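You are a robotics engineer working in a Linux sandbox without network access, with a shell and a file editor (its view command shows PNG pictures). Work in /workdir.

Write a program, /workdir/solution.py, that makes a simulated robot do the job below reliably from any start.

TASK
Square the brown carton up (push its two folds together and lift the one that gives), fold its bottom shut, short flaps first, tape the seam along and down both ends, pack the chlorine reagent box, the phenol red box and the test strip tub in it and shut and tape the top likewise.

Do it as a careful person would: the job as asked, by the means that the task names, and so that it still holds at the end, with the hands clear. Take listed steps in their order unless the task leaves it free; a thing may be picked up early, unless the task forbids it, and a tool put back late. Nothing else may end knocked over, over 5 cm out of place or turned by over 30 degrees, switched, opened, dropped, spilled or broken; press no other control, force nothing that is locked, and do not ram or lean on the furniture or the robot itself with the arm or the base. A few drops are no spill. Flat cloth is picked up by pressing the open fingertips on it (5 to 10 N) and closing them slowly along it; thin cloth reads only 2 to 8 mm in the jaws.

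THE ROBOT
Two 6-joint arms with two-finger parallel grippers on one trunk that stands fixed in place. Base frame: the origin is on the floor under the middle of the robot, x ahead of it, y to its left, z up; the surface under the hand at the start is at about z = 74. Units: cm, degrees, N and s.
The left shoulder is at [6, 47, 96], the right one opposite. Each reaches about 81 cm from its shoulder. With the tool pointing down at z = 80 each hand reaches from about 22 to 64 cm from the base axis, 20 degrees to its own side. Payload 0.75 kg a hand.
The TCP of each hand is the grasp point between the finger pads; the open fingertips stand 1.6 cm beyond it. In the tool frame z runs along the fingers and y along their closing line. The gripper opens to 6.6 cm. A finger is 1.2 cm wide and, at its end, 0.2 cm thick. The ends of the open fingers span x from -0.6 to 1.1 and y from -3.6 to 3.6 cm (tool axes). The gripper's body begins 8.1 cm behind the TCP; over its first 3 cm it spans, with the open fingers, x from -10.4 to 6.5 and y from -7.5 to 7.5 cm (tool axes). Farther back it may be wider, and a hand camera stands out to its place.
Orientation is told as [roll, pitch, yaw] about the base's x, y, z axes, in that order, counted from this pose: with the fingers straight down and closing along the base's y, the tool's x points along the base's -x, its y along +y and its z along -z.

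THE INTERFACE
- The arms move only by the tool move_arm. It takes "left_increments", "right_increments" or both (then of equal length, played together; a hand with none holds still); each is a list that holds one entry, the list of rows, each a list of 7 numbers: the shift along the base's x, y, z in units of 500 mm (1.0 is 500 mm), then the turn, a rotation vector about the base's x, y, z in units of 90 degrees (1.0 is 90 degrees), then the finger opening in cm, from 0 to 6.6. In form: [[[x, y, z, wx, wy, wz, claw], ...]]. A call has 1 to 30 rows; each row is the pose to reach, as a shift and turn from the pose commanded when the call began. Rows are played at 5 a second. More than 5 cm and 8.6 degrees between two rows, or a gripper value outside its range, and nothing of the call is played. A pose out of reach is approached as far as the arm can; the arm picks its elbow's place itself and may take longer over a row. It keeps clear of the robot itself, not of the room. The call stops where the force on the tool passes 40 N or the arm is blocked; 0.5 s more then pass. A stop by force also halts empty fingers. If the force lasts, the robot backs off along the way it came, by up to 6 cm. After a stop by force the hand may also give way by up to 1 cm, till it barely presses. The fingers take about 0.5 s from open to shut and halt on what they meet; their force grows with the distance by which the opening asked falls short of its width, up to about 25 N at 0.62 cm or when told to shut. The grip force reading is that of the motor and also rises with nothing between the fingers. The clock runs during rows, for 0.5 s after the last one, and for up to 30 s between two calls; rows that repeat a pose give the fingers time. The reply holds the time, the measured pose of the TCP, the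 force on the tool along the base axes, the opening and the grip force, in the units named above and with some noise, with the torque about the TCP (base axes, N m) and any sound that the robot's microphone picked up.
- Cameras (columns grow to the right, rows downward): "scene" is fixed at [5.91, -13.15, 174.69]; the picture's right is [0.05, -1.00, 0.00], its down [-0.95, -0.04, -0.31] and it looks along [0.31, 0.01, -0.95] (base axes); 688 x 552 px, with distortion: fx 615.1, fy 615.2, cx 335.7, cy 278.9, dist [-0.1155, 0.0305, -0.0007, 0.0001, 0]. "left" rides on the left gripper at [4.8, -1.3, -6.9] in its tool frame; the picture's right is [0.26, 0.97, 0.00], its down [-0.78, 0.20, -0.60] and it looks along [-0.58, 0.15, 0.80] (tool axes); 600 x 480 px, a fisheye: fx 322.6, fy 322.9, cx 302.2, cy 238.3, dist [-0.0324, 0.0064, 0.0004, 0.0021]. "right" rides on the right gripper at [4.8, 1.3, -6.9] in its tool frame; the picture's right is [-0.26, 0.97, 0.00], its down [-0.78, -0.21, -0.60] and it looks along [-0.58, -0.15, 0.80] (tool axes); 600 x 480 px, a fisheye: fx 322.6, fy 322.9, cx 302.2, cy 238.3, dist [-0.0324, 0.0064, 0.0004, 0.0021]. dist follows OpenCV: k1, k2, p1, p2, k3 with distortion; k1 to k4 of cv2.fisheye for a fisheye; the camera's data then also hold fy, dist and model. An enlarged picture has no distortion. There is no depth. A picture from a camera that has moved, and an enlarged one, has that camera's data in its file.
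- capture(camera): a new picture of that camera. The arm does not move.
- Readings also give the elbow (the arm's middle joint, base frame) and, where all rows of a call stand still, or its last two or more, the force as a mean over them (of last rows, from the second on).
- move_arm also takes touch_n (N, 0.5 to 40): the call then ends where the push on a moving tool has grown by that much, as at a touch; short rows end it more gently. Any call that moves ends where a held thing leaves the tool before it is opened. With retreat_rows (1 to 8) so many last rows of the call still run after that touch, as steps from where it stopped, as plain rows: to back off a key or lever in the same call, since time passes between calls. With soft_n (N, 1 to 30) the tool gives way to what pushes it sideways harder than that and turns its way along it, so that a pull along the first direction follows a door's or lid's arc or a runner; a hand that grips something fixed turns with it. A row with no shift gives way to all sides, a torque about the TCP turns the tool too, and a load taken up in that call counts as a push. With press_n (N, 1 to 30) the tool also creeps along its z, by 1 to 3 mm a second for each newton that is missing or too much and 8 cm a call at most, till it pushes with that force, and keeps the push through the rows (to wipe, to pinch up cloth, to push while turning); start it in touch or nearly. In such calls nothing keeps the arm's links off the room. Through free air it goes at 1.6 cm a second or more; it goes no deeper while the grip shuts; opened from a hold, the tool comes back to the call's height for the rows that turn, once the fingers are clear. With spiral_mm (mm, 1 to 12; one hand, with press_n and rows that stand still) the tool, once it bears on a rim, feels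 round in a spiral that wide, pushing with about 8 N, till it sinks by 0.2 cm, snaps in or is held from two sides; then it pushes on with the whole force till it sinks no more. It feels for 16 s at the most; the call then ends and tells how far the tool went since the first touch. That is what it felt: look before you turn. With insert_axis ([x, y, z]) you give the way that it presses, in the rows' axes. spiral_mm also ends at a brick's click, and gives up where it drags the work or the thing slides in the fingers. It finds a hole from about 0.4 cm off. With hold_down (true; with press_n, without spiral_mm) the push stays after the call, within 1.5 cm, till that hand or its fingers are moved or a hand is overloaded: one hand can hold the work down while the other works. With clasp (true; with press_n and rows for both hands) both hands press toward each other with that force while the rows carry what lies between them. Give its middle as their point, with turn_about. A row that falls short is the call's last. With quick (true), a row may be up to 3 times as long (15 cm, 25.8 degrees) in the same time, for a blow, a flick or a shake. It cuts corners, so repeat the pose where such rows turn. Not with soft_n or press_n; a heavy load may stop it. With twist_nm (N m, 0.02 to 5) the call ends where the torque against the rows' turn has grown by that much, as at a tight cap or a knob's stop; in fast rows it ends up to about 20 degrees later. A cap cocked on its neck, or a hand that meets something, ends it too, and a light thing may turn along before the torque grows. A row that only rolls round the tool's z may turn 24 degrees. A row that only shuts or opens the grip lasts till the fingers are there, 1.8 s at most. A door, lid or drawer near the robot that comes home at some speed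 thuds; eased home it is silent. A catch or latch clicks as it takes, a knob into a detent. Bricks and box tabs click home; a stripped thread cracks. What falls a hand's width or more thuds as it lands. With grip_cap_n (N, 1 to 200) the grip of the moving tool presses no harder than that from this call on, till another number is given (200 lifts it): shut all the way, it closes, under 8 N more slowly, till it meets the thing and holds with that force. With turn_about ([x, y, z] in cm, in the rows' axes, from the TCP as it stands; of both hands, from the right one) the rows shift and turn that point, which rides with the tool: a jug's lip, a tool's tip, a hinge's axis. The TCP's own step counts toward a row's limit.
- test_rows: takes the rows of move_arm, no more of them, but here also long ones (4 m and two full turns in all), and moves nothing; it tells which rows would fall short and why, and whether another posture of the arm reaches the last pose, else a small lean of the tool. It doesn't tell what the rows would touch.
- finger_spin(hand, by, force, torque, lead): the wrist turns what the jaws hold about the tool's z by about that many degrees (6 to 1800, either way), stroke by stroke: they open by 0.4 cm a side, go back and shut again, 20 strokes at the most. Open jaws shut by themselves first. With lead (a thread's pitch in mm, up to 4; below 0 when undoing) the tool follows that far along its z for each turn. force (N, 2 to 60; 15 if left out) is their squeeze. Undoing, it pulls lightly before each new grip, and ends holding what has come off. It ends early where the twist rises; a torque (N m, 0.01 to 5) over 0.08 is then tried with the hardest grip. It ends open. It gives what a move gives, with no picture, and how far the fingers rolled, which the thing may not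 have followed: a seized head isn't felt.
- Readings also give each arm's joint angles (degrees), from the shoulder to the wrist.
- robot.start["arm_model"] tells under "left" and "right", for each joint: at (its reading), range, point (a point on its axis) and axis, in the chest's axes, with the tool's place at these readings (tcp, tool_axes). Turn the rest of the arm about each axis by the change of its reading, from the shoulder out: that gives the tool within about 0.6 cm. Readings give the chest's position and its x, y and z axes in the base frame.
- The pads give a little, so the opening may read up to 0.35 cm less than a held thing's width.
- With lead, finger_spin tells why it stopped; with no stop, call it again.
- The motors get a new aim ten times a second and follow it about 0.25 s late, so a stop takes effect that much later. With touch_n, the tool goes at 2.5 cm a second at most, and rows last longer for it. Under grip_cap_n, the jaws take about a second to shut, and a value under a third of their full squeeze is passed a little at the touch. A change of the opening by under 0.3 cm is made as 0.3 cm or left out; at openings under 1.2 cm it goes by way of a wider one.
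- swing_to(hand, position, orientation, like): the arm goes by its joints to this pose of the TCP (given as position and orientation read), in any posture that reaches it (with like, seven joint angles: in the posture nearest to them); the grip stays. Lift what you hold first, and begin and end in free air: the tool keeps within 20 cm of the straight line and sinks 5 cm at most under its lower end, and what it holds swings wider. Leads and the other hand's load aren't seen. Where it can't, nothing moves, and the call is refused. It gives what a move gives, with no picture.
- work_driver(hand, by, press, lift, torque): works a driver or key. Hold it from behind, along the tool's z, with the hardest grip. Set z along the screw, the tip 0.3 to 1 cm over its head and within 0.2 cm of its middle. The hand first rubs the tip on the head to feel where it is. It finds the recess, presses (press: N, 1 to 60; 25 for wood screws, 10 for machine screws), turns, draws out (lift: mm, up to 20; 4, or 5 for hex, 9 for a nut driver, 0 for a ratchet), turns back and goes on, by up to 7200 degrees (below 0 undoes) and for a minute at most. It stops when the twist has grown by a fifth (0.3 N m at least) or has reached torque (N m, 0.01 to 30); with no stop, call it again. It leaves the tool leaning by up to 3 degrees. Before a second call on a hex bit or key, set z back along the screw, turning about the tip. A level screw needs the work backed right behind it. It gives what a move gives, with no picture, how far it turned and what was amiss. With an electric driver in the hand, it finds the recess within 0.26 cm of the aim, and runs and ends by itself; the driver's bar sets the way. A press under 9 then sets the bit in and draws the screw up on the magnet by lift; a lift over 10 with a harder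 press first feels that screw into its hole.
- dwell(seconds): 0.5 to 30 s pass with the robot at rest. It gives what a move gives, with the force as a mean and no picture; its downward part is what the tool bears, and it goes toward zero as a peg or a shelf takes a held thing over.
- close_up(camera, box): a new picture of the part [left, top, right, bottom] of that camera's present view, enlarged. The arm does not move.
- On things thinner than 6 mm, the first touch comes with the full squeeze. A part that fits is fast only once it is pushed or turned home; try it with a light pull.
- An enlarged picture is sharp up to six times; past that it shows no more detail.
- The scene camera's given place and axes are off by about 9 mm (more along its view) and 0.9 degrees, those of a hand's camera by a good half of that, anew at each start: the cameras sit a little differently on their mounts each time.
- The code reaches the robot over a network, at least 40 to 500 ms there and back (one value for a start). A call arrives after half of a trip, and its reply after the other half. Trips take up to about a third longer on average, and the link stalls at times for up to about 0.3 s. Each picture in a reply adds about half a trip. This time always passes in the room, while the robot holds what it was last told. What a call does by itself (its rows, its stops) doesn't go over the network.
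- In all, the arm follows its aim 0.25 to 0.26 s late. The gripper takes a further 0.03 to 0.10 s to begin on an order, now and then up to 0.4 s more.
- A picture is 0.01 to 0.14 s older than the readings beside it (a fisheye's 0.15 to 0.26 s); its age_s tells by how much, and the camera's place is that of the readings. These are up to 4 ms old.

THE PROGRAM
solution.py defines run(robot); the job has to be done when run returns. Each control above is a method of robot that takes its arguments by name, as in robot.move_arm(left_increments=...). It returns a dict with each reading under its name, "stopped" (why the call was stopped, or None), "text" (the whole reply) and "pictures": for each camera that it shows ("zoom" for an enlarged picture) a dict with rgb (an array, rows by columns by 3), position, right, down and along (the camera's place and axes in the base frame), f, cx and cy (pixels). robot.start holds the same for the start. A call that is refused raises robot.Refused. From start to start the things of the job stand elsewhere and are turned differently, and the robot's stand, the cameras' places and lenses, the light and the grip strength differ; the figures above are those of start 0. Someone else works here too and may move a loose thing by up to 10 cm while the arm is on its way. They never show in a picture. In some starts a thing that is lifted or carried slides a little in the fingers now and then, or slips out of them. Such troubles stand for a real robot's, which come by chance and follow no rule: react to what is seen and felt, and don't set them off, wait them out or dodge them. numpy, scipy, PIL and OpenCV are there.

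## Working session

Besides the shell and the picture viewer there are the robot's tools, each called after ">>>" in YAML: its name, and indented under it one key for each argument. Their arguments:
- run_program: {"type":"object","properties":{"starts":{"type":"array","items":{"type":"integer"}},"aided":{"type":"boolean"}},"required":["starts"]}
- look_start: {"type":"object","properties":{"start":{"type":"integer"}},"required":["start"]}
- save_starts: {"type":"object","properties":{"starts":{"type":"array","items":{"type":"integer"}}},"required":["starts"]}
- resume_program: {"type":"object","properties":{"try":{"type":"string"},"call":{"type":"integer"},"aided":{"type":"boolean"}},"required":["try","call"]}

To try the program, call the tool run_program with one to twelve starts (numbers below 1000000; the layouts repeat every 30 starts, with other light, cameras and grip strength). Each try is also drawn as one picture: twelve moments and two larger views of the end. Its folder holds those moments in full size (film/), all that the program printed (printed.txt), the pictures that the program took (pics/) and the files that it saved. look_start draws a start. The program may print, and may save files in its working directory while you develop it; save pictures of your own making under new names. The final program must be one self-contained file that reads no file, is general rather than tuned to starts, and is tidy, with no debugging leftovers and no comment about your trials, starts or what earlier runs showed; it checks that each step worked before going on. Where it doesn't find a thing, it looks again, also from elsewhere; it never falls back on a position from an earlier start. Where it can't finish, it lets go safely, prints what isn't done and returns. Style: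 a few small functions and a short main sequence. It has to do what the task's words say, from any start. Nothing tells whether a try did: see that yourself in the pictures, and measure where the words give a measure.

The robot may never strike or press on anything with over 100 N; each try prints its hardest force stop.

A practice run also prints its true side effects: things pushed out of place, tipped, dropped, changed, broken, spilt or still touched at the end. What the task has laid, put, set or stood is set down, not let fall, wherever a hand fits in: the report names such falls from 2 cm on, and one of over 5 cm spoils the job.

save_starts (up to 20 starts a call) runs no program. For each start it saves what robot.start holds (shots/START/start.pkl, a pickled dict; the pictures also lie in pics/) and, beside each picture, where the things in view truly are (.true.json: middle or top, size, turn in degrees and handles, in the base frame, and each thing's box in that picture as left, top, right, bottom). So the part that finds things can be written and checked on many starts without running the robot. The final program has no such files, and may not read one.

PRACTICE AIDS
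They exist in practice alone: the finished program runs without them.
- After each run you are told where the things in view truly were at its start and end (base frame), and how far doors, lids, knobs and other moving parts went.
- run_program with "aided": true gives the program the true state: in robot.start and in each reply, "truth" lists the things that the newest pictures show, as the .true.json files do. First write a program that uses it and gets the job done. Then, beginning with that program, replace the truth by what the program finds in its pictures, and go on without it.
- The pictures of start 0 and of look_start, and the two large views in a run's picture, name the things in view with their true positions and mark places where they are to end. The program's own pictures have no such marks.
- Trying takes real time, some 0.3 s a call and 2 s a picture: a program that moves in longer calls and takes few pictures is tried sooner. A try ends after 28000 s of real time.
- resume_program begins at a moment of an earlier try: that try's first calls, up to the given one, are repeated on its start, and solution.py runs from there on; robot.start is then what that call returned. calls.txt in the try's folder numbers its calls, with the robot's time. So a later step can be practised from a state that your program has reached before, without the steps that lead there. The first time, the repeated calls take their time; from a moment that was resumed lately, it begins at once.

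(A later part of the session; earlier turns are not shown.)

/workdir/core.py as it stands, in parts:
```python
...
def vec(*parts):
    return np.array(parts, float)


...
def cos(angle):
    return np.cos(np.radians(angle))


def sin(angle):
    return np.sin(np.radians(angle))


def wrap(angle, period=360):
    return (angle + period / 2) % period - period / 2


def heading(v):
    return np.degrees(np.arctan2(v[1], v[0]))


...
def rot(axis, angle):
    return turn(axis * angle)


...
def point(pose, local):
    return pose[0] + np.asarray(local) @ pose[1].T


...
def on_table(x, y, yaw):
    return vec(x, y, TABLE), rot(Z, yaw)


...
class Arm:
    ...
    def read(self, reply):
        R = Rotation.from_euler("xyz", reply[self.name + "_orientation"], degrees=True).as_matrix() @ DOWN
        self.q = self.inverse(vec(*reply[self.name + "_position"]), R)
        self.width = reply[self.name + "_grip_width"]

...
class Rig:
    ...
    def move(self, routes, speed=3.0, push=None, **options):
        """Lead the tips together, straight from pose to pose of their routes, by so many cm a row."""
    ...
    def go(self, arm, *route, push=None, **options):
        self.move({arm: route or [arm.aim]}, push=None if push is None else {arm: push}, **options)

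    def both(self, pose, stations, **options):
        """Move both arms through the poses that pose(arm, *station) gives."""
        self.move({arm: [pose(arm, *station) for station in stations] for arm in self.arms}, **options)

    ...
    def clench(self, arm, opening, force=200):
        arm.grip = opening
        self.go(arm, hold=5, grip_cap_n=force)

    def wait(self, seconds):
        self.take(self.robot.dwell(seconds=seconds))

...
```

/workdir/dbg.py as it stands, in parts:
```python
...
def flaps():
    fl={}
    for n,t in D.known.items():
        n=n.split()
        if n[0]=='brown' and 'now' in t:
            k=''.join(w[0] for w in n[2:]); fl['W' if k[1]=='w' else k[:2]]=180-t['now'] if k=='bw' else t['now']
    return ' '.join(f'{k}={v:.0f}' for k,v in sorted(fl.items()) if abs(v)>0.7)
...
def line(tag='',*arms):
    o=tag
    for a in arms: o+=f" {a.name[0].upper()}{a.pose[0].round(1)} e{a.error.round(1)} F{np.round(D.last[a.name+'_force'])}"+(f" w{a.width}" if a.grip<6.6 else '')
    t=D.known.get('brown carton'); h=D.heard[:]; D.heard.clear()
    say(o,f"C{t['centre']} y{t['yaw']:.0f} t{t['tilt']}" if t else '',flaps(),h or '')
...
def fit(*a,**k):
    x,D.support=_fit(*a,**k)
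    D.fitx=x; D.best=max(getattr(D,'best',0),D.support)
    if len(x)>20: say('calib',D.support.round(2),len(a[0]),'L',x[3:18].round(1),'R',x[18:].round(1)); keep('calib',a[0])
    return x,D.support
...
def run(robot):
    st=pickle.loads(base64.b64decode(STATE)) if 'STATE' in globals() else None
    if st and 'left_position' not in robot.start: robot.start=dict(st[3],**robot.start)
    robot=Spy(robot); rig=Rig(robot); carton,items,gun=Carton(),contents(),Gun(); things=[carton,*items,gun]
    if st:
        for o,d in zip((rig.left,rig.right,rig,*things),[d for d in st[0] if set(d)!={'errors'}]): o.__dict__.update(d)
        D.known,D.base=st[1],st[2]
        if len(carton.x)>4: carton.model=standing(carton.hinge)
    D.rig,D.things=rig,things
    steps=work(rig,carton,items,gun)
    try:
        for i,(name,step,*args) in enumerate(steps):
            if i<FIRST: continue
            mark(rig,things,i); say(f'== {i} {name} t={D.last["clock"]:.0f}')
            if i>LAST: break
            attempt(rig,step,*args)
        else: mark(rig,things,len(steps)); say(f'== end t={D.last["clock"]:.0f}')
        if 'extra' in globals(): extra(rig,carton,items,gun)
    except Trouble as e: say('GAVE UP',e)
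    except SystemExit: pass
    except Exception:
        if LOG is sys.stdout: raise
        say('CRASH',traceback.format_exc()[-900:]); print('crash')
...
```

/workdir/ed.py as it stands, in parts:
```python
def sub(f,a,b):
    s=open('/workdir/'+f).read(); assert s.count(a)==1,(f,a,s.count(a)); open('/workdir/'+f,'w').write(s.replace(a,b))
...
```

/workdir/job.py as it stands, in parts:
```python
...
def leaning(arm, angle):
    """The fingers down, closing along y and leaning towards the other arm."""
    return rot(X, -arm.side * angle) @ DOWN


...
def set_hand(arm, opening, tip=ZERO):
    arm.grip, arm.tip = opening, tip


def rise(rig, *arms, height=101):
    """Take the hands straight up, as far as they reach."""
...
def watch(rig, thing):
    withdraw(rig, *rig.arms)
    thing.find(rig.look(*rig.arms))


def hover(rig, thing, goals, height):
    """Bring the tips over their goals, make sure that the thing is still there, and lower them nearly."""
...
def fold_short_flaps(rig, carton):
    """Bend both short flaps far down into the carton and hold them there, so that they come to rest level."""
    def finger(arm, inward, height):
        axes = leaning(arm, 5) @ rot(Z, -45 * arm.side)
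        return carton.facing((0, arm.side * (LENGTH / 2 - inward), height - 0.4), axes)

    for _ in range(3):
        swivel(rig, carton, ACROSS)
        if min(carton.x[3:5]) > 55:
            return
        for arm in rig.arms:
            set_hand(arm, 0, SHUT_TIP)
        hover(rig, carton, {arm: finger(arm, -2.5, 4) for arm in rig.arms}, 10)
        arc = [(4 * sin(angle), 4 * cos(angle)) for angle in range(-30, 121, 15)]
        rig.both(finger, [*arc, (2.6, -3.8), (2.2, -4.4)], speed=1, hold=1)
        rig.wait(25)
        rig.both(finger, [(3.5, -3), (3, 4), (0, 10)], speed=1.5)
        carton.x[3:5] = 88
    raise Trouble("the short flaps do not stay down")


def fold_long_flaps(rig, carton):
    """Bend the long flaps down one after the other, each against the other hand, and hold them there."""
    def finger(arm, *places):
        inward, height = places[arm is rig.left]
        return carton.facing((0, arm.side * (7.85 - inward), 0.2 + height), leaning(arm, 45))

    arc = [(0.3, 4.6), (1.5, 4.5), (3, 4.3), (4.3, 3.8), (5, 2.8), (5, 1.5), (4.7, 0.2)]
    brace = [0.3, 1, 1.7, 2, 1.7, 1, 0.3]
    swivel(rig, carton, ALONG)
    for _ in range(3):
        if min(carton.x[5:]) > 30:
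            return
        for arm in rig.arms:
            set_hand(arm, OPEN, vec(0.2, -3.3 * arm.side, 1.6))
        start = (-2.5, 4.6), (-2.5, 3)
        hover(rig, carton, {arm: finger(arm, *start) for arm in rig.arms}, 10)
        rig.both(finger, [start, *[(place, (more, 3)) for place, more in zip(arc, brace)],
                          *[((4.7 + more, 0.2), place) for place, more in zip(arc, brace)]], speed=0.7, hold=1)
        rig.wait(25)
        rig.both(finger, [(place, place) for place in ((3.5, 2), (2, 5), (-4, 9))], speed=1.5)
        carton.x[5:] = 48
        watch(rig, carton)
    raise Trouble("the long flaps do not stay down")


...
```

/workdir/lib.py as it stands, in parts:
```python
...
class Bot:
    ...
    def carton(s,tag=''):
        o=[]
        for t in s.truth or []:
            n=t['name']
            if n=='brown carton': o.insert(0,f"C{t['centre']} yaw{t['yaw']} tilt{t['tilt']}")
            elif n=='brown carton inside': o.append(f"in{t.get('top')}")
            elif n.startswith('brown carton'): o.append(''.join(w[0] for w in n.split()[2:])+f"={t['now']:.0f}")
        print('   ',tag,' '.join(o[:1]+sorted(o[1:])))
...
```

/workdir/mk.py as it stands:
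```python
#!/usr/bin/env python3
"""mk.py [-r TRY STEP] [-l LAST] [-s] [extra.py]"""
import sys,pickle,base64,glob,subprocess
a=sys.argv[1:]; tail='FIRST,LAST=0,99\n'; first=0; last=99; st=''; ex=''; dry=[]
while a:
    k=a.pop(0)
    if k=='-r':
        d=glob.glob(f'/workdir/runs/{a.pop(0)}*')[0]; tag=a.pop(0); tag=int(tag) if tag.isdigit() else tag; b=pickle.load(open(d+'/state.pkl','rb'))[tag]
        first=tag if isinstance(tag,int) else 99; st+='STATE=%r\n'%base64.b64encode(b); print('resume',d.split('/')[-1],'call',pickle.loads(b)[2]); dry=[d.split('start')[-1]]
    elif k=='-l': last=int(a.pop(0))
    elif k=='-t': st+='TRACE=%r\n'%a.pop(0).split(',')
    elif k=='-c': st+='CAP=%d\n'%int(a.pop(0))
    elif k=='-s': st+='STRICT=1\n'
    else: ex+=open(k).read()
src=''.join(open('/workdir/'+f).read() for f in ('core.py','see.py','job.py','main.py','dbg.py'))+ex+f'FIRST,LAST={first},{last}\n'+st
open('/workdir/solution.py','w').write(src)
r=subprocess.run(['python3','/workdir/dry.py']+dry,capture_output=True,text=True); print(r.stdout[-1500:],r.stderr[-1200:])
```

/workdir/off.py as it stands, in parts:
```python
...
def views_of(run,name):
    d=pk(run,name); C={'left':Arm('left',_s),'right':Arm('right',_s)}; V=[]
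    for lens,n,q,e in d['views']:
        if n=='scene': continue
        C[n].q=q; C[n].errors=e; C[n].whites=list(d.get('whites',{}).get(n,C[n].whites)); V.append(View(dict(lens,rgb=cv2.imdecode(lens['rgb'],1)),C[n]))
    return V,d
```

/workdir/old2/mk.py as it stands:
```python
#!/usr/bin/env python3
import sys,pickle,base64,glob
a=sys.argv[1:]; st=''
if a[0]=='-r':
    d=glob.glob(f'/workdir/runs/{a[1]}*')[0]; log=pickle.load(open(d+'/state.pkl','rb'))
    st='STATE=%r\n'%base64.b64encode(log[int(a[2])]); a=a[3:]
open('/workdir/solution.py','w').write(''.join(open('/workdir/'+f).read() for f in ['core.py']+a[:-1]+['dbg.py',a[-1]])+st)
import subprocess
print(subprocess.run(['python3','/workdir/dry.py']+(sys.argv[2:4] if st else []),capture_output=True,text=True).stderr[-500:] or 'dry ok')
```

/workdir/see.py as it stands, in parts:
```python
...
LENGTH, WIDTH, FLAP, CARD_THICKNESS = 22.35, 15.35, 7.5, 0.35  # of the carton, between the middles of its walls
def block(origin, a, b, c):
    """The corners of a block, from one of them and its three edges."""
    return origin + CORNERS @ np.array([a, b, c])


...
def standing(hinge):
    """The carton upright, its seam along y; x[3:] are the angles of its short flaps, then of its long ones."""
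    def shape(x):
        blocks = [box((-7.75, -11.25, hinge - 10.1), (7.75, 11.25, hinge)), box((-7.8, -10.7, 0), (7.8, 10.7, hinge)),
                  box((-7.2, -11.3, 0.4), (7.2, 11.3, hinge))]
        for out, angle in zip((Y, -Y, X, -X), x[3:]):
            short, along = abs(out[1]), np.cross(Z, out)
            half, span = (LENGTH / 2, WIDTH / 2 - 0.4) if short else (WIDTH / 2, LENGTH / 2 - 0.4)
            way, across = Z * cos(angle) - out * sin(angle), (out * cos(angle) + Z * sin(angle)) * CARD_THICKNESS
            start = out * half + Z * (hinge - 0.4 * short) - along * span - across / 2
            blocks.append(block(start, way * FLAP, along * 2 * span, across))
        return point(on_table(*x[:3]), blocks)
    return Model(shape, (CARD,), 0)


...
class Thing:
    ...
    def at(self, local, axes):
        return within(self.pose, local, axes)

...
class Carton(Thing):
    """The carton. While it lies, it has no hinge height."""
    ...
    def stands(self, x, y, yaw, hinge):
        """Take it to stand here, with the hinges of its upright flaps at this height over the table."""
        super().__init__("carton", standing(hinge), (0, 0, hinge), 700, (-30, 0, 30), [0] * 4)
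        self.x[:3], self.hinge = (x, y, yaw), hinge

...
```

```bash
cd /workdir && for s in 0 1; do echo "### $s"; grep -v '|' runs/098_start$s/log.txt | cut -c1-150 | awk '/== 3/{p=1} p||/calib|TROUB|NOT/' | head -75; done
```

```text
### 0
[34] calib 0.94 12 L [-0.1 -0.3 -0.5 -0.1 -0.2 0.1 -0.1 0.1 0.1 0.3 -1.6 -2.8 0.3 -0.3 -0.1] R [-0.2 0.2 0.8 -0.4 -0.5 0 0.6 -0.2 0.1 -4.3 -2.1 1.3 -0
[157] == 3 square the carton up t=255
[161] find carton lr [44.7 -1.4 -0.8 1.6] err [0.8 -0.5 -0.8] s0.98 moved 0.1 W=2
[165] find carton lr [44.7 -1.4 -0.8 1.6] err [0.8 -0.5 -0.8] s0.98 moved 0.0 W=2
[196] find carton lr [45.6 -0.2 -2.1 6.2] err [0.9 -0.4 -0.1] s0.97 moved 1.5 W=6 bb=-1 lb=1 rb=1
[218] find carton lr [45.7 0.8 -1.1 32.5] err [0.9 -0.3 -0.1] s0.91 moved 1.0 W=33 bb=-1 lb=1 rb=1
[221] stayed True 0.7 [-0 0 0.1 0.3]
[233] STOP stopped in row 7 (right hand): the held thing left the tool; the commanded pose is now the measured one
[241] find carton lr [46.1 2.7 -2.1 84.5] err [1.1 -0.3 -1.1] s0.85 moved 2.0 W=84 bb=-1 lb=1 rb=1
[255] STOP stopped in row 11 (right hand): the held thing left the tool; the commanded pose is now the measured one
[263] find carton lr [46.5 4.6 -3.3 91] err [1.1 -0.3 -1.3] s0.88 moved 2.0 W=92 bb=-1 lb=1 lt=1 rb=1
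[263] == 4 stand the carton bottom up t=425
[267] find carton lr [46.5 4.6 -3.2 91.1] err [1.1 -0.3 -1.2] s0.86 moved 0.0 W=92 bb=-1 lb=1 lt=1 rb=1
[271] stayed True 0.51 [-0.3 -0.2 3.1 0.5]
[282] == 5 fold the short bottom flaps t=456
[286] find carton lr [38.5 -2.2 6.5 -5.6 13.5 -2.2 3.4] err [0.6 -2.5 -1.9] s0.68 moved 2.3 W=75 bb=-1 bt=1 ft=1 lb=1 lt=1 rb=1
[289] stayed True 0.65 [0.4 -0.2 2.1 0 0.1 0.7 0]
[299] find carton lr [38.6 0.8 0.1 -9.1 13.7 2.6 0.6] err [1.2 -1.5 -0.2] s0.67 moved 0.9 W=75 bb=-1 bt=1 ft=1 lb=1 lt=1 rb=1
[302] stayed True 0.54 [-0 -0.9 0.7 0 -0 0 -0]
[307] STOP stopped in row 27 (left hand): the force on the tool passed its limit at 42 N (the readings are from after the stop); the commande
[307] TROUBLE stopped in row 27 (left hand): the force on the tool passed its limit at 42 N (the readings are from after the stop); the commanded pose
[307] L[42.1 10.1 92.6] e[0 0 0] F[-4 6 2] w0.0 R[41.5 -8.3 93.3] e[0 0 0] F[-7 -7 1] w0.0 C[31.9, 1.5, 86.6] y-89 t90 W=84 bb=-8 bt=3 fb=-5 ft=-1 lb=
[317] find carton lr [43.2 0.4 -0.6 27.7 38.5 -7 -4.3] err [1.1 -0.9 -0.1] s0.70 moved 4.6 W=83 bb=-8 bt=1 fb=-5 lb=29 lt=1 rb=36
[332] find carton lr [39 0.1 -0.6 26.4 39.6 -7.8 -1.2] err [1 -0.9 -0.6] s0.69 moved 0.1 W=83 bb=-8 bt=2 fb=-2 lb=29 lt=1 rb=36
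[335] stayed True 0.66 [-0.1 -0.5 1.3 0 0 0 -0]
[346] find carton lr [38.9 0.1 -0.8 88 88 -8.2 -2.2] err [1 -0.5 -1.1] s0.71 moved 0.2 W=87 bb=-8 fb=-4 ft=2 lb=96 lt=1 rb=97
[346] == 6 fold the long bottom flaps t=590
[350] find carton lr [38.9 0.1 -0.8 88 88 -8.3 -2.3] err [1 -0.5 -1.1] s0.70 moved 0.0 W=87 bb=-8 fb=-4 ft=2 lb=96 lt=1 rb=97
[353] stayed True 0.59 [-0.3 -0.4 1.7 0 0 -0 -0.6]
[363] find carton lr [36.7 -7.1 76.6 88 88 -6.8 -2.3] err [0.7 -0 -2.9] s0.82 moved 0.2 W=87 bb=-8 fb=-2 ft=2 lb=88 lt=1 rb=87
[378] find carton lr [36.9 -6.7 75.1 88 88 42.8 46.8] err [0.8 -0.3 -1] s0.79 moved 0.4 W=87 bb=42 bt=-1 fb=47 ft=2 lb=88 lt=1 rb=88
[378] == 7 tape the bottom t=664
[382] find carton lr [36.8 -6.9 74.5 88 88 42.6 47.2] err [0.7 -0.5 -1.6] s0.74 moved 0.2 W=87 bb=42 bt=-1 fb=47 ft=2 lb=88 lt=1 rb=88
[384] find tape g r [46.2 -59.3 9] err [0.4 -0.2 -1] s0.55 moved 75.2
[390] find tape g rrr [45.8 -59.6 7.9] err [-0 -0.5 -2.1] s0.59 moved 0.5
[392] NOT FOUND tape gun 0.47 [45.8 -59.1 10]
[392] TROUBLE the tape gun is not to be seen ['tape', 'take_gun', 'pick']
[392] L[33.4 24.6 110.9] e[-0.3 0.2 0] F[4 -2 1] R[42.2 -61.2 87.5] e[0.5 0.7 -0.7] F[2 -1 3] C[34.3, -13.9, 86.6] y-14 t90 W=90 bb=42 bt=-1 fb=47 ft=
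[402] find carton lr [36.9 -6.9 74.1 88 88 42.7 46.8] err [0.8 -0.5 -2] s0.80 moved 0.1 W=90 bb=42 bt=-1 fb=47 ft=2 lb=88 lt=1 rb=88
[404] NOT FOUND tape gun 0.49 [45.8 -59.1 10]
[406] find tape g r [46.3 -59.3 9] err [0.5 -0.2 -1] s0.55 moved 0.6
[412] find tape g rrr [45.9 -59.6 7.8] err [0.1 -0.5 -2.2] s0.58 moved 0.5
[414] find tape g r [45.6 -59.6 11.3] err [-0.2 -0.5 1.3] s0.55 moved 0.3
[463] TROUBLE the tape does not stick to the end wall ['tape', 'lay_strip', 'tape_end']
[463] L[29.1 -4.8 99] e[-0.1 -0.1 1.3] F[2 -7 1] w4.75 R[41.5 -62.5 88.9] e[0.4 -0.3 0.7] F[0 0 -6] C[34.2, -13.6, 86.6] y-13 t90 W=90 bb=53 bt=1 fb=5
[474] find carton lr [36.7 -6.6 76.2 79 88 53.8 53.5] err [0.7 -0.5 -0.6] s0.82 moved 0.3 W=90 bb=53 bt=1 fb=53 lb=88 lt=1 rb=88
[476] find tape g r [46.8 -60 10.8] err [0 -0.7 -0.2] s0.54 moved 1.3
[482] find tape g rrr [46.8 -59.8 8.8] err [-0 -0.5 -2.2] s0.59 moved 0.1
[484] find tape g r [46.6 -59.7 9.8] err [-0.2 -0.4 -1.2] s0.56 moved 0.2
[531] TROUBLE the tape does not stick to the end wall ['tape', 'lay_strip', 'tape_end']
[531] L[29 -4.6 98.8] e[0.2 0.1 1] F[1 -5 0] w4.79 R[42 -62.5 88.3] e[-0.1 -0.3 0.1] F[1 -1 -5] C[33.6, -13.3, 86.6] y-13 t90 W=88 bb=53 bt=2 fb=53 lb
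[542] find carton lr [36.2 -6.1 75.1 91 85 53.4 53.7] err [0.6 -0.3 -1.7] s0.77 moved 0.7 W=88 bb=53 bt=2 fb=53 lb=88 lt=1 rb=88
[544] NOT FOUND tape gun 0.49 [48.7 -59.2 9]
[546] find tape g r [48.6 -59.7 7.3] err [-0.1 -0.5 -1.7] s0.59 moved 2.0
[552] find tape g rrr [48.8 -59.7 6.9] err [0.1 -0.5 -2.1] s0.56 moved 0.2
[554] find tape g r [48.7 -59.7 10.2] err [0 -0.5 1.2] s0.57 moved 0.1
[562] stayed True 0.66 [0.1 -0.1 2 0 0 0 0]
[600] TROUBLE the tape does not stick to the end wall ['tape', 'lay_strip', 'tape_end']
[600] L[28.5 -4.4 99.1] e[-0 -0.3 1.3] F[1 -4 -0] w4.79 R[44.3 -62.4 88.5] e[0.1 -0.1 0.3] F[-0 -0 -5] C[33.7, -12.8, 86.6] y-11 t90 W=87 bb=53 bt=1 f
[607] GAVE UP the tape does not stick to the end wall
### 1
[53] calib 0.98 21 L [0.3 0 0.2 -0.1 -0.4 0.1 -0 -0.4 0.3 0.6 0.2 -2.3 0.3 -0 -0.4] R [0.1 -0 0.1 -0.1 0.2 0.2 0.7 -0.4 0.2 -2.5 -0.5 5.2 -0.3 0 0.2]
[55] NOT FOUND chlorine reagent box 0.0 [30 9.6 127]
[227] TROUBLE the carton does not slide into place ['drag']
[255] == 3 square the carton up t=416
[259] find carton lr [44.9 -1.6 -0.6 0.9] err [-0.1 -0.2 -0.6] s0.97 moved 0.0 W=2
[263] find carton lr [44.9 -1.6 -0.6 1] err [-0.1 -0.2 -0.6] s0.97 moved 0.0 W=2
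[297] find carton lr [45.3 -0.9 -2.1 6.5] err [0 -0.2 -0.1] s0.97 moved 0.8 W=8 lb=1 rb=1
[316] find carton lr [45.4 0.6 -1.1 32.9] err [0.1 0 -0.1] s0.98 moved 1.5 W=33 rb=1
[330] STOP stopped in row 9 (right hand): the held thing left the tool; the commanded pose is now the measured one
[338] find carton lr [45.8 2.1 -0.9 83.9] err [0.1 -0.1 0.1] s0.93 moved 1.5 W=83 lt=1 rb=1
[351] STOP stopped in row 8 (right hand): the held thing left the tool; the commanded pose is now the measured one
[359] find carton lr [46 3.3 -1.6 92] err [0.1 -0 -0.6] s0.91 moved 1.2 W=92 lt=1 rb=1
[359] == 4 stand the carton bottom up t=594
[363] find carton lr [46 3.3 -1.7 91.9] err [0.1 -0 -0.7] s0.90 moved 0.0 W=92 lt=1 rb=1
[367] stayed True 0.55 [-0.2 -0.1 0.4 -0.3]
[378] == 5 fold the short bottom flaps t=626
[382] find carton lr [38.5 -1.1 4.9 -9.2 7.4 -0.8 1.5] err [-0 -1.3 -0.7] s0.71 moved 1.3 W=79 bt=1 lt=1 rb=1
[385] stayed True 0.65 [0.1 -0.7 0.1 0.1 -0 0.2 0.2]
[396] find carton lr [38.9 0.4 0.9 -8.7 -0.2 4 -0.3] err [0.2 -1 0.6] s0.69 moved 0.4 W=78 bt=1 lt=1 rb=1
[399] stayed True 0.5 [0.2 -0.8 -0.1 0 -0.2 -0.1 0]
[410] find carton lr [39.3 0.8 -0.5 88 88 -0.6 -2.8] err [0 -0.1 -0.2] s0.70 moved 0.6 W=87 bb=-2 bt=1 fb=-1 ft=2 lb=96 lt=1 rb=97
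[410] == 6 fold the long bottom flaps t=703
[414] find carton lr [39.3 0.8 -0.3 88 88 0 -2.7] err [0.1 -0.2 -0.1] s0.73 moved 0.0 W=87 bb=-2 bt=1 fb=-1 ft=2 lb=96 lt=1 rb=97
[417] stayed True 0.64 [-0.2 -0.5 1 0 0 -0.8 -0.1]
[427] find carton lr [36.4 -6.5 76.7 88 88 -3.5 -0.1] err [-0.2 0.2 -3] s0.81 moved 0.6 W=88 bb=-1 bt=1 ft=1 lb=88 lt=1 rb=88
[442] find carton lr [37.2 -6.1 76.3 88 88 45.3 47.5] err [0.3 -0 -0.1] s0.72 moved 0.9 W=88 bb=43 bt=-1 fb=46 ft=2 lb=88 lt=1 rb=88
[442] == 7 tape the bottom t=778
[446] find carton lr [37.2 -6.1 76.2 88 88 45.3 47.3] err [0.4 -0 -0.2] s0.72 moved 0.0 W=88 bb=43 bt=-1 fb=46 ft=2 lb=88 lt=1 rb=88
[448] find tape g r [40.1 -59.1 10.9] err [-0.4 -0.3 0.9] s0.58 moved 71.5
[454] find tape g rrr [40.1 -59.2 11.2] err [-0.4 -0.4 1.2] s0.60 moved 0.1
[456] find tape g r [40 -59.1 11.5] err [-0.5 -0.3 1.5] s0.67 moved 0.1
[507] TROUBLE the tape does not stick to the end wall ['tape', 'lay_strip', 'tape_end']
[507] L[29.5 -4.1 99.8] e[0.1 0.1 1.9] F[1 -4 -1] w4.79 R[35.6 -61.7 88] e[0 0.1 -0.2] F[1 -0 -5] C[34.8, -13.5, 86.6] y-14 t90 W=91 bb=50 fb=51 lb=88
[518] find carton lr [36.6 -6 76.2 77.3 77 52.5 53.4] err [0.1 -0.1 -0.1] s0.80 moved 0.6 W=91 bb=50 fb=51 lb=88 lt=1 rb=88
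[520] find tape g r [41.1 -59.3 9.3] err [-0.4 -0.2 -0.7] s0.64 moved 1.1
[526] find tape g rrr [41.1 -59.3 9.1] err [-0.4 -0.2 -0.9] s0.61 moved 0.1
[528] find tape g r [41.1 -59.4 11.4] err [-0.4 -0.3 1.4] s0.65 moved 0.1
[579] TROUBLE the tape does not stick to the end wall ['tape', 'lay_strip', 'tape_end']
[579] L[29.1 -4.2 99.1] e[0.3 -0.1 1.2] F[2 -6 -0] w4.79 R[36.8 -62.2 88] e[0.1 -0.1 -0.2] F[1 1 -6] C[34.8, -13.0, 86.6] y-13 t90 W=90 bb=52 bt=1 fb=
[590] find carton lr [36.3 -5.7 76.2 83.3 89 53.8 55.8] err [-0.2 -0.2 -0.6] s0.88 moved 0.4 W=90 bb=52 bt=1 fb=53 lb=88 lt=1 rb=88
[592] find tape g r [42.1 -59.7 12.9] err [-0.4 -0.4 0.9] s0.60 moved 1.0
[598] find tape g rrr [42.1 -59.5 11.5] err [-0.4 -0.2 -0.5] s0.60 moved 0.3
[600] find tape g r [42.2 -59.6 14.1] err [-0.3 -0.3 2.1] s0.61 moved 0.2
[653] TROUBLE the tape does not stick to the end wall ['tape', 'lay_strip', 'tape_end']
[653] L[28.6 -3.9 99.3] e[0 -0 1.4] F[2 -4 -0] w4.79 R[37.9 -62.5 88.3] e[0.1 -0.1 0.1] F[1 -1 -5] C[34.9, -12.4, 86.6] y-10 t90 W=88 bb=53 bt=1 fb=53
[664] find carton lr [36.2 -4.9 80.3 95.3 83 53.9 56] err [-0.2 -0 0.1] s0.84 moved 0.8 W=88 bb=53 bt=1 fb=53 lb=88 lt=1 rb=88
[666] find tape g r [42.9 -59.9 15.5] err [-0.5 -0.5 0.5] s0.57 moved 0.8
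[672] find tape g rrr [42.9 -59.9 15.4] err [-0.5 -0.5 0.4] s0.55 moved 0.0
[674] find tape g r [42.9 -59.8 16.3] err [-0.5 -0.4 1.3] s0.56 moved 0.1
[725] TROUBLE the tape does not stick to the end wall ['tape', 'lay_strip', 'tape_end']
[725] L[28.4 -3.6 98.9] e[0.2 -0 1] F[2 -3 -1] w4.79 R[38.6 -62.8 88.1] e[-0.1 -0 -0.1] F[1 0 -5] C[34.9, -11.9, 86.6] y-8 t90 W=87 bb=53 bt=2 fb=53 l
[731] GAVE UP the tape does not stick to the end wall
```

```bash
cd /workdir && cat x1.py; echo ----; cat x2.py; echo ----; cat x3.py; grep -h "== 5\|== 4" -A2 runs/07[2-9]_start12/log.txt runs/08*_start12/log.txt | cut -c1-150 | head -30; sed -n '395,403p' runs/098_start5/calls.txt | cut -c1-260; ls runs/098_start5
```

```text
_pl=Rig.play
def pl(rig,tracks,*a,**k):
    _pl(rig,tracks,*a,**k); st=traceback.extract_stack()
    fs=[f for f in st if f.name in ('tape_end','tape_seam')]
    if fs and not any(f.name in('settle','search','pick','bear') for f in st) and 'blue tape gun' in D.known and rig.right in tracks:
        c=D.things[0]; F=c.facing(ZERO,np.eye(3)); o=f'{(fs[-1].line or "")[4:30]}|'; arm=rig.right
        o+=f" {((arm.pose[0]-F[0])@F[1]).round(1)} e{(arm.error@F[1]).round(1)}"
        gtrue(rig,o+f" T{D.last['right_ft_torque'][1]} F{norm(vec(*D.last['right_force'])):.0f} C{(true_x(c)-c.x[:3]+(-0.7,-0.1,0)).round(1)}")
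    fs=[f for f in st if f.name=='pack']
    if fs and not any(f.name in('settle','search','pick','swivel') for f in st) and 'brown carton' in D.known:
        c=D.things[0]; F=c.facing(ZERO,np.eye(3)); arm=rig.left; t=true_x(c); T=on_table(*t[:2],wrap(t[2],90))
        o=f'{(fs[-1].line or "")[4:26]}| {((arm.pose[0]-F[0])@F[1]+Z*c.hinge).round(1)} e{(arm.error@F[1]).round(1)} F{np.round(D.last["left_force"])} w{arm.width} C{(t-c.x[:3]).round(1)}'
        for it in D.things[1:4]:
            k=D.known[it.name]; p=(vec(*k['centre'])-T[0])@T[1]
            if norm(p[:2])<13: o+=f" {it.name[:2]}{p.round(1)}y{wrap(k['yaw']-t[2],180):.0f}t{k['tilt']}"
        say(o,flaps().replace('bb=90','').replace('fb=90','').replace('lb=90','').replace('rb=90',''),D.heard[:] or ''); D.heard.clear()


Rig.play=pl
----
def extra(rig,carton,items,gun):
    watch(rig,carton); L,R=rig.arms; F=carton.facing(ZERO,np.eye(3))
    t=point(F,(11.3,0,-5)); P=aimed(R,t,rot(Z,25)@leaning(R,62),22); say(P[0],R.solve(P)); rig.swing({R:raised(P,8)}); rig.swing({R:P},hold=2); snap(rig,R); snap(rig,R,at=t,half=110)
    rig.swing({R:raised(P,8)}); watch(rig,carton)
    t=point(F,(-11.3,0,-5)); P=aimed(L,t,rot(Z,20)@leaning(L,55),24); say(P[0],L.solve(P)); rig.swing({L:raised(P,8)}); rig.swing({L:P},hold=2); snap(rig,L); snap(rig,L,at=t,half=110)
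----
_go=Rig.go
def go(rig,arm,*route,**k):
    if k.get('speed')==0.8 and len(route)==3:
        P=[route[0],between(route[0],route[1],0.5),route[1],between(route[1],route[2],0.33),between(route[1],route[2],0.67),route[2]]
        for p in [raised(P[0],1.5),*P]: _go(rig,arm,p,**k)
        snap(rig,rig.right,at=point(arm.pose,(-10,0,-10)),half=70)
        raise SystemExit
    _go(rig,arm,*route,**k)
Rig.go=go
[224] == 4 stand the carton bottom up t=412
[228] find carton lr [44.3 0.8 1.1 87.4] err [-0.7 0 0.1] s0.88 moved 0.1 W=87 bb=-1 lb=1 rb=1
[231] stayed True 0.56 [-0 -1.1 -1.9 5.3]
--
[240] == 5 fold the short bottom flaps t=440
[244] NOT FOUND carton 0.38 [42.05 0.15 9]
[244] TROUBLE the carton is not to be seen ['fold_short_flaps', 'swivel', 'watch']
--
[224] == 4 stand the carton bottom up t=412
[228] find carton lr [44.4 0.8 1.1 87.5] err [-0.6 -0 0.1] s0.89 moved 0.0 W=87 bb=-1 lb=1 rb=1
[231] stayed True 0.38 [-0 -0.6 -0.9 3.1]
--
[241] == 5 fold the short bottom flaps t=441
[245] NOT FOUND carton 0.35 [40.85 -0.1 6.93]
[245] TROUBLE the carton is not to be seen ['fold_short_flaps', 'swivel', 'watch']
--
[224] == 4 stand the carton bottom up t=412
[228] find carton lr [44.4 0.7 1 87.6] err [-0.6 -0.1 0] s0.88 moved 0.0 W=87 bb=-1 lb=1 rb=1
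[231] stayed True 0.6 [0 -0.7 -4.9 4.4]
--
[253] == 5 fold the short bottom flaps t=448
--
[224] == 4 stand the carton bottom up t=412
[228] find carton lr [44.4 0.8 1 87.4] err [-0.6 -0 0] s0.88 moved 0.0 W=87 bb=-1 lb=1 rb=1
[231] stayed False 0.59 [0 -1.5 4.2 5.3]
--
[224] == 4 stand the carton bottom up t=412
[228] find carton lr [44.4 0.7 1 87.5] err [-0.6 -0.1 0] s0.87 moved 0.0 W=87 bb=-1 lb=1 rb=1
[233] roll:r(rig, carton, {ar| L[-3.72 20.01 9.63] e[-0.1 -0.1 0.3] F[-4 -0 3] w0.0 R[-3.53 -20.52 9.25] e[0.1 0.1 -0.1] F[-5 -1 3] w0.0 C [0.6 0.1 -0
--
395 715.0 s capture
396 715.3 s capture
397 717.1 s move_arm
398 718.3 s move_arm
399 719.4 s move_arm
400 720.5 s move_arm
401 727.2 s move_arm
402 728.5 s move_arm
403 730.4 s move_arm
calib.pkl
calls.txt
f0048.pkl
f0054.pkl
f0056.pkl
f0062.pkl
f0064.pkl
f0070.pkl
f0073.pkl
f0087.pkl
f0090.pkl
f0103.pkl
f0106.pkl
f0120.pkl
f0124.pkl
f0127.pkl
f0139.pkl
f0142.pkl
f0158.pkl
f0162.pkl
f0166.pkl
f0169.pkl
f0200.pkl
f0204.pkl
f0207.pkl
f0237.pkl
f0240.pkl
f0258.pkl
f0261.pkl
f0281.pkl
f0284.pkl
f0304.pkl
f0308.pkl
f0312.pkl
f0326.pkl
f0336.pkl
f0339.pkl
f0349.pkl
f0352.pkl
f0363.pkl
f0367.pkl
f0370.pkl
f0381.pkl
f0384.pkl
f0393.pkl
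f0396.pkl
f0412.pkl
f0415.pkl
f0425.pkl
f0428.pkl
f0439.pkl
f0442.pkl
f0458.pkl
f0461.pkl
f0472.pkl
f0475.pkl
f0485.pkl
f0488.pkl
f0504.pkl
f0507.pkl
f0518.pkl
f0521.pkl
f0531.pkl
f0534.pkl
film
film.png
log.txt
pics
printed.txt
solution.py
state.pkl
```

```bash
cd /workdir && grep -H "== 5" -A3 runs/07[6-9]_start12/log.txt runs/08*_start12/log.txt | cut -c6-170 | grep -v "==" | head -20; grep -H "roll:" runs/07[6-9]_start12/log.txt runs/08[0-3]_start12/log.txt | cut -c6-9,25-215 | head -30
```

```text
076_start12/log.txt-[246] find carton lr [38.9 -0.2 2.9 -4.5 3.5 -0.6 -0.4] err [-0.7 -0.4 -0.2] s0.72 moved 0.3 W=86 bb=-1 bt=1 lb=1 rb=1
076_start12/log.txt-[249] stayed True 0.57 [0.1 0.4 -1.3 0 -0 0.1 0]
076_start12/log.txt-[250] fold_s:r(rig, carton, {ar| L[-0.01 13.53 22.78] e[-0 -0.1 -0] F[1 -1 3] w0.0 R[-0.11 -13.66 22.85] e[-0.1 0 0] F[1 1 4] w0.0 C [0.7 0.3 0.2
076_:[233] roll:r(rig, carton, {ar| L[-3.72 20.01 9.63] e[-0.1 -0.1 0.3] F[-4 -0 3] w0.0 R[-3.53 -20.52 9.25] e[0.1 0.1 -0.1] F[-5 -1 3] w0.0 C [0.6 0.1 -0] z74.2 t0 W=87 bb=-1 lb=1 rb=1
076_:[236] roll:both(hand, [(*star| L[-3.94 12 7.73] e[-0.3 0.1 -0.1] F[-6 3 5] w0.0 R[-3.83 -12.46 7.77] e[-0.2 -0.1 -0.1] F[-5 -3 4] w0.0 C [0.6 0.1 -0] z74.2 t0 W=87 bb=-1 lb=1 rb=1
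076_:[237] roll:both(hand, [start]| L[-3.79 11.13 7.72] e[-0.2 0 -0.1] F[-6 6 4] w0.0 R[-3.59 -11.6 7.78] e[0 -0 -0.1] F[-4 -6 5] w0.0 C [1 0.3 -0] z74.2 t0 W=87 bb=-1 lb=1 rb=1
076_:[239] roll:both(hand, aloft, | L[-5.24 10.57 19.56] e[-0.1 -0.1 0.1] F[7 1 -7] w0.0 R[-5.54 -12.01 19.16] e[0 -0 -0.3] F[7 -1 -8] w0.0 C [-13.1 0.3 1] z91.9 t106 W=82 bb=-1 lb=1 rb=1
076_:[240] roll:both(hand, [end], | L[-5.33 10.65 16.16] e[-0.2 -0.1 0.1] F[-6 8 6] w0.0 R[-5.5 -11.9 16.15] e[0.1 0.1 0.1] F[-4 -4 6] w0.0 C [-12.5 -0.2 2] z86.7 t90 W=86 bb=-1 bt=2 lb=1 rb=1
076_:[241] roll:both(hand, [(*end,| L[-5.09 11.69 16.18] e[0.1 -0 0.1] F[6 -3 -7] w0.0 R[-5.48 -12.99 15.85] e[0.1 -0 -0.3] F[7 3 -7] w0.0 C [-12.5 -0.2 2] z86.6 t90 W=86 bb=-1 bt=1 lb=1 rb=1
076_:[242] roll:both(hand, [(*end,| L[-5.02 15.58 16.24] e[0.1 -0.1 0.1] F[6 -1 -6] w0.0 R[-5.46 -16.97 15.95] e[0.2 0 -0.1] F[7 2 -7] w0.0 C [-12.5 -0.2 2] z86.6 t90 W=86 bb=-1 bt=1 lb=1 rb=1
```

```bash
cd /workdir && cat ed.py && cat dry_extra.py && cat > e1.py <<'E'
from ed import *
sub('see.py','"""The carton upright, its seam along y; x[3:] are the angles of its short flaps, then of its long ones."""','"""The carton upright, its seam along y; x[3:] are the angles of its corners, short flaps and long flaps."""')
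sub('see.py','zip((Y, -Y, X, -X), x[3:])','zip((Y, -Y, X, -X), x[4:])')
sub('see.py','''            blocks.append(block(start, way * FLAP, along * 2 * span, across))
        return point(on_table(*x[:3]), blocks)''','''            blocks.append(block(start, way * FLAP, along * 2 * span, across))
        return point(on_table(*x[:3]), blocks @ np.array([(sin(x[3]), -cos(x[3]), 0), Y, Z]))''')
sub('see.py','(-30, 0, 30), [0] * 4)','(-30, 0, 30), [88, 0, 0, 0, 0])')
s=open('job.py').read().replace('carton.x[5:]','carton.x[6:]').replace('carton.x[3:5]','carton.x[4:6]'); open('job.py','w').write(s)
sub('dbg.py',"        if len(carton.x)>4: carton.model=standing(carton.hinge)","        if len(carton.x)==7: carton.x=np.insert(carton.x,3,88); carton.spread=np.r_[carton.spread,12]\n        if len(carton.x)>4: carton.model=standing(carton.hinge)")
E
python3 e1.py; cat > an35.py <<'E'
from off import *
for run,ns in (('098_start0',('f0286','f0299','f0317','f0346','f0363','f0378')),('098_start5',('f0326','f0349','f0363','f0381','f0393')),('098_start1',('f0382','f0396','f0410','f0427','f0442'))):
  for n in ns:
    V,d=views_of(run,n); k=d['known']; c=Carton(); c.stands(*d['x'][:3],d['hinge']); c.x[4:]=d['x'][3:]
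    l,r=(vec(*k[f'brown carton {s} wall']['centre']) for s in ('left','right'))
    x,s=fit(V,c.model,c.x,c.spread); print(run,n,x.round(1),round(s,2),'err',(x[:2]-(l+r)[:2]/2).round(1),round(wrap(x[2]-heading(l-r)+90,180),1),'W',k['brown carton left wall']['now'])
E
python3 an35.py
```

```text
def sub(f,a,b):
    s=open('/workdir/'+f).read(); assert s.count(a)==1,(f,a,s.count(a)); open('/workdir/'+f,'w').write(s.replace(a,b))
def cut(f,a,b,new):
    """replace from the start of a up to (not including) b"""
    s=open('/workdir/'+f).read(); assert s.count(a)==1,(f,a,s.count(a)); i=s.index(a); j=s.index(b,i+1) if b else len(s); open('/workdir/'+f,'w').write(s[:i]+new+s[j:])
_pl=g['_play']
def pl(rig,tracks,*a,**k):
    import traceback
    who=[f.name for f in traceback.extract_stack()]
    if 'swing' in who:
      for arm,rows in tracks.items():
        for q in rows:
            pose=arm.pose_at(q); P=np.vstack([g['point'](pose,g['BODY']),g['point'](pose,[[0,3.4,1.6],[0,-3.4,1.6]])]); x,y,z=P.T
            lim=79.5 if 'calibrate' in who else 79.2
            if z.min()<lim or ((x<19)&(z<84.2)).any() or ((x>61)&(y<10)&(z<75+(x-59)*1.3)).any():
                g['say']('CLEAR',arm.name,who[-5:-2],pose[0].round(1),z.min().round(1),x.min().round(1),x.max().round(1)); break
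    return _pl(rig,tracks,*a,**k)
g['_play']=pl

_pl2=g['_play']
def pl2(rig,tracks,*a,**k):
    import traceback
    who=[f.name for f in traceback.extract_stack()]; c=g['D'].things[0]
    if 'swing' in who and c.x[:2].any():
      B=c.model.shape(c.x).reshape(-1,3); Bl=(B-c.pose[0])@c.pose[1]; lo,hi=Bl.min(0)-0.8,Bl.max(0)+0.8
      for arm,rows in tracks.items():
        for q in rows:
            pose=arm.pose_at(q); w=arm.grip/2+0.2
            P=np.vstack([g['point'](pose,g['edge_points'](g['BODY'][None]).reshape(-1,3)),g['point'](pose,[[0,s*w,z] for s in(1,-1) for z in (1.6,-2,-5)])]); P=(P-c.pose[0])@c.pose[1]
            if ((P>lo)&(P<hi)).all(1).any(): g['say']('CLEAR carton',arm.name,who[-6:-2],pose[0].round(1)); break
    return _pl2(rig,tracks,*a,**k)
g['_play']=pl2

_tk=g['Rig'].take
def tk(rig,reply):
    _tk(rig,reply); rig.rips+=3
g['Rig'].take=tk
def filled(rig,carton):
    arm=rig.left; rig.swing({arm: g['aimed'](arm, vec(*carton.x[:2] - (1, 0), 78), g['rot'](g['Y'], 10) @ g['leaning'](arm, 12), 27)})
    g['D'].fl=getattr(g['D'],'fl',0)+1
    return carton.filled+(0 if g['D'].fl%2 else 20)
g['filled']=filled
098_start0 f0286 [38.6  0.   7.6 74.5 -1.1 -1.4 -1.4  0.6] 0.82 err [ 0.7 -0.3] -0.9 W 75.2
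098_start0 f0299 [38.2  2.1 -0.7 73.2 -1.8  3.7 -2.6  2.2] 0.85 err [ 0.9 -0.3] -0.9 W 75.4
098_start0 f0317 [ 39.1   1.5  -4.5  86.5 -16.1  15.3   3.7   0.6] 0.08 err [-3.   0.2] -4.0 W 83.2
098_start0 f0346 [38.8  0.2 -0.4 86.1 88.  88.  -8.6 -1.2] 0.79 err [ 1.  -0.4] -0.7 W 87.4
098_start0 f0363 [36.6 -7.4 78.3 88.3 88.  88.  -7.8 -2.3] 0.78 err [ 0.6 -0.3] -1.2 W 87.4
098_start0 f0378 [36.8 -6.7 75.1 91.6 88.  88.  42.5 46. ] 0.77 err [ 0.7 -0.3] -1.0 W 90.3
098_start5 f0326 [38.5  0.   5.8 80.7 -2.5  5.5 -0.9  8.3] 0.78 err [-0.5 -0.5] 0.1 W 81.5
098_start5 f0349 [37.8  1.6 -1.4 78.4 -0.9  1.7 -3.2 10.3] 0.85 err [-0.4 -0.4] -1.4 W 81.5
098_start5 f0363 [37.8  0.3 -1.7 86.1 88.  88.  -2.   0.1] 0.66 err [-0.4 -0.7] -2.0 W 87.4
098_start5 f0381 [35.6 -6.8 75.4 90.  88.  88.  -4.   0.4] 0.84 err [-0.5 -0.3] -4.0 W 87.4
098_start5 f0393 [37.2 -6.8 76.2 90.6 88.  88.  -1.6  0.1] 0.85 err [-0.5 -0.2] -4.6 W 87.4
098_start1 f0382 [38.3  0.   4.6 79.2 -0.9  0.6 -0.5  0.4] 0.88 err [-0.2 -0.2] -1.1 W 78.7
098_start1 f0396 [38.7  1.1  0.2 77.4  0.1  5.5  2.1  0. ] 0.85 err [-0.  -0.2] -0.1 W 78.4
098_start1 f0410 [39.3  0.7 -0.5 86.2 88.  88.  -1.1 -2.7] 0.73 err [ 0.  -0.3] -0.2 W 87.4
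098_start1 f0427 [36.4 -6.6 77.  89.4 88.  88.  -3.7  0.7] 0.85 err [-0.2  0.1] -2.7 W 87.5
098_start1 f0442 [36.8 -6.  76.  93.4 88.  88.  45.  48. ] 0.88 err [-0.   0.1] -0.4 W 91.6
```

```bash
cd /workdir && cat > x4.py <<'E'
def extra(rig,carton,items,gun):
    L,R=rig.arms; watch(rig,carton)
    def grip(arm,along=0,h=0):
        return carton.at((arm.side*WIDTH/2*sin(carton.x[3]), arm.side*(4-WIDTH/2*cos(carton.x[3]))+along, carton.hinge+FLAP-1.7+h), leaning(arm,20)@rot(Z,-90*arm.side))
    set_hand(R,5); hover(rig,carton,{R:grip(R)},5.5); rig.go(R,grip(R),speed=1.5); rig.clench(R,0,15); line('gripped',R)
    for a in (-1.5,-3,-4.5):
        rig.go(R,grip(R,a),speed=0.8,hold=1); line(f'drag {a}',R)
    rig.clench(R,5); line('open',R); watch(rig,carton)
    for over in (4,15):
        for a in rig.arms: set_hand(a,5)
        hover(rig,carton,{a:grip(a) for a in rig.arms},5.5); rig.both(grip,[(0,)],speed=1.5)
        for a in rig.arms: rig.clench(a,0,15)
        line('gripped',L,R)
        d=WIDTH/2*(cos(carton.x[3])-cos(90+over))
        rig.move({a:[grip(a,a.side*d)] for a in rig.arms},speed=0.4,hold=2); line('sheared',L,R)
        for a in rig.arms: a.grip=5
        rig.both(lambda a:a.aim,[()],hold=5); line('open',L,R)
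        watch(rig,carton); rig.wait(20); line('later')
E
python3 mk.py -r 098_start0 5 -l 4 -s -c 120 x4.py
```

```text
resume 098_start0 call 282
0
 dry
 ['[282] == 5 fold the short bottom flaps t=0']
 [293] CLEAR carton right ['extra', 'watch', 'withdraw', 'swing'] [32 -9.8 101.1]
 [302] CLEAR carton right ['extra', 'watch', 'withdraw', 'swing'] [32.1 -6.2 101.1]
 [312] CLEAR carton left ['extra', 'watch', 'withdraw', 'swing'] [46.4 7.2 101.5]
 [312] CLEAR carton right ['extra', 'watch', 'withdraw', 'swing'] [32.1 -7.6 101.1]
 
```

```bash
cd /workdir && python3 -c "
from ed import *
sub('job.py','def rise(rig, *arms, height=101):','def rise(rig, *arms, height=103):')" && python3 mk.py -r 098_start0 5 -l 4 -s -c 120 x4.py
```

```text
resume 098_start0 call 282
0 dry ['[282] == 5 fold the short bottom flaps t=0']
 
```

>>> resume_program:
  try: "098_start0"
  call: 282
  aided: true

```text
start 0: the program ran to its end; ended at 580 s after 54 calls; force stops 0; side effects: none; picture: runs/099_start0/film.png
truly, at the start (base frame, cm): brown carton middle [34.8, -12.7, 74.2], turned -107.0 degrees; chlorine reagent box middle [32.3, 13.2, 75.7], turned -15.0 degrees; brown carton inside top [30.6, -11.4, 81.8], turned -107.0 degrees; phenol red box middle [40.5, 22.4, 75.5], turned 71.0 degrees; test strip tub middle [41.3, 7.6, 76.2], turned -40.0 degrees; brown carton back wall middle [30.5, -27.0, 75.1], turned to 178.0 degrees (shut 90.0, open 0.0); brown carton back top flap middle [38.9, -29.6, 75.1], turned to 0.0 degrees (shut 90.0, open 0.0); brown carton front top flap middle [43.3, -15.3, 74.2], turned to 0.0 degrees (shut 90.0, open 0.0); brown carton left wall middle [35.9, -9.3, 74.8], turned to 2.0 degrees (shut 90.0, open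 0.0); brown carton left top flap middle [44.0, -11.8, 74.8], turned to 0.0 degrees (shut 90.0, open 0.0); brown carton back bottom flap middle [22.0, -24.4, 75.1], turned to 0.0 degrees (shut 90.0, open 0.0); brown carton front bottom flap middle [26.3, -10.1, 74.2], turned to 0.0 degrees (shut 90.0, open 0.0); brown carton left bottom flap middle [27.7, -6.8, 74.8], turned to 0.0 degrees (shut 90.0, open 0.0); leaflet middle [71.8, -23.0, 87.3], turned -91.0 degrees
truly, at the end (base frame, cm): brown carton middle [29.6, -6.0, 86.6], turned -82.0 degrees; chlorine reagent box middle [26.4, 16.4, 75.7], turned 1.0 degrees; brown carton inside top [37.2, -4.8, 91.1], turned -82.0 degrees; phenol red box middle [53.6, 20.0, 75.5], turned -3.0 degrees; test strip tub middle [26.2, 26.0, 76.2], turned -24.0 degrees; brown carton right bottom flap middle [38.5, -14.7, 95.1], turned to 1.2 degrees (shut 90.0, open 0.0); brown carton left bottom flap middle [35.3, 7.3, 95.1], turned to 0.9 degrees (shut 90.0, open 0.0); brown carton front bottom flap middle [29.6, -6.0, 95.5], turned to -0.0 degrees (shut 90.0, open 0.0); brown carton right wall middle [38.6, -14.8, 86.6], turned to 98.8 degrees (shut 90.0, open 0.0); brown carton left wall middle [35.3, 7.4, 86.6], turned to 98.8 degrees (shut 90.0, open 0.0); brown carton back bottom flap middle [44.2, -1.4, 95.5], turned to 0.1 degrees (shut 90.0, open 0.0); brown carton right top flap middle [38.6, -14.8, 78.2], turned to -0.1 degrees (shut 90.0, open 0.0); brown carton left top flap middle [35.3, 7.3, 78.2], turned to 1.0 degrees (shut 90.0, open 0.0); brown carton back wall middle [44.3, -1.4, 86.6], turned to 81.2 degrees (shut 90.0, open 0.0); brown carton front top flap middle [29.6, -5.9, 77.8], turned to 0.7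 degrees (shut 90.0, open 0.0); brown carton back top flap middle [44.2, -1.5, 77.8], turned to 0.9 degrees (shut 90.0, open 0.0)
truly, parts that move: brown carton back wall turns from 90 (shut) to 0 (open) degrees: 178 at the start, 45 to 178 on the way, 81.2 at the end; brown carton back top flap turns from 90 (shut) to 0 (open) degrees: 0 at the start, 0 to 1.1 on the way, 0.9 at the end; brown carton front top flap turns from 90 (shut) to 0 (open) degrees: 0 at the start, 0 to 1.3 on the way, 0.7 at the end; brown carton left wall turns from 90 (shut) to 0 (open) degrees: 2 at the start, 2 to 135 on the way, 98.8 at the end; brown carton left top flap turns from 90 (shut) to 0 (open) degrees: 0 at the start, 0 to 1 on the way, 1 at the end; brown carton back bottom flap turns from 90 (shut) to 0 (open) degrees: 0 at the start, -1.3 to 0.1 on the way, 0.1 at the end; brown carton front bottom flap turns from 90 (shut) to 0 (open) degrees: 0 at the start, -0.5 to 0.8 on the way, -0 at the end; brown carton left bottom flap turns from 90 (shut) to 0 (open) degrees: 0 at the start, 0 to 1.7 on the way, 0.9 at the end
```

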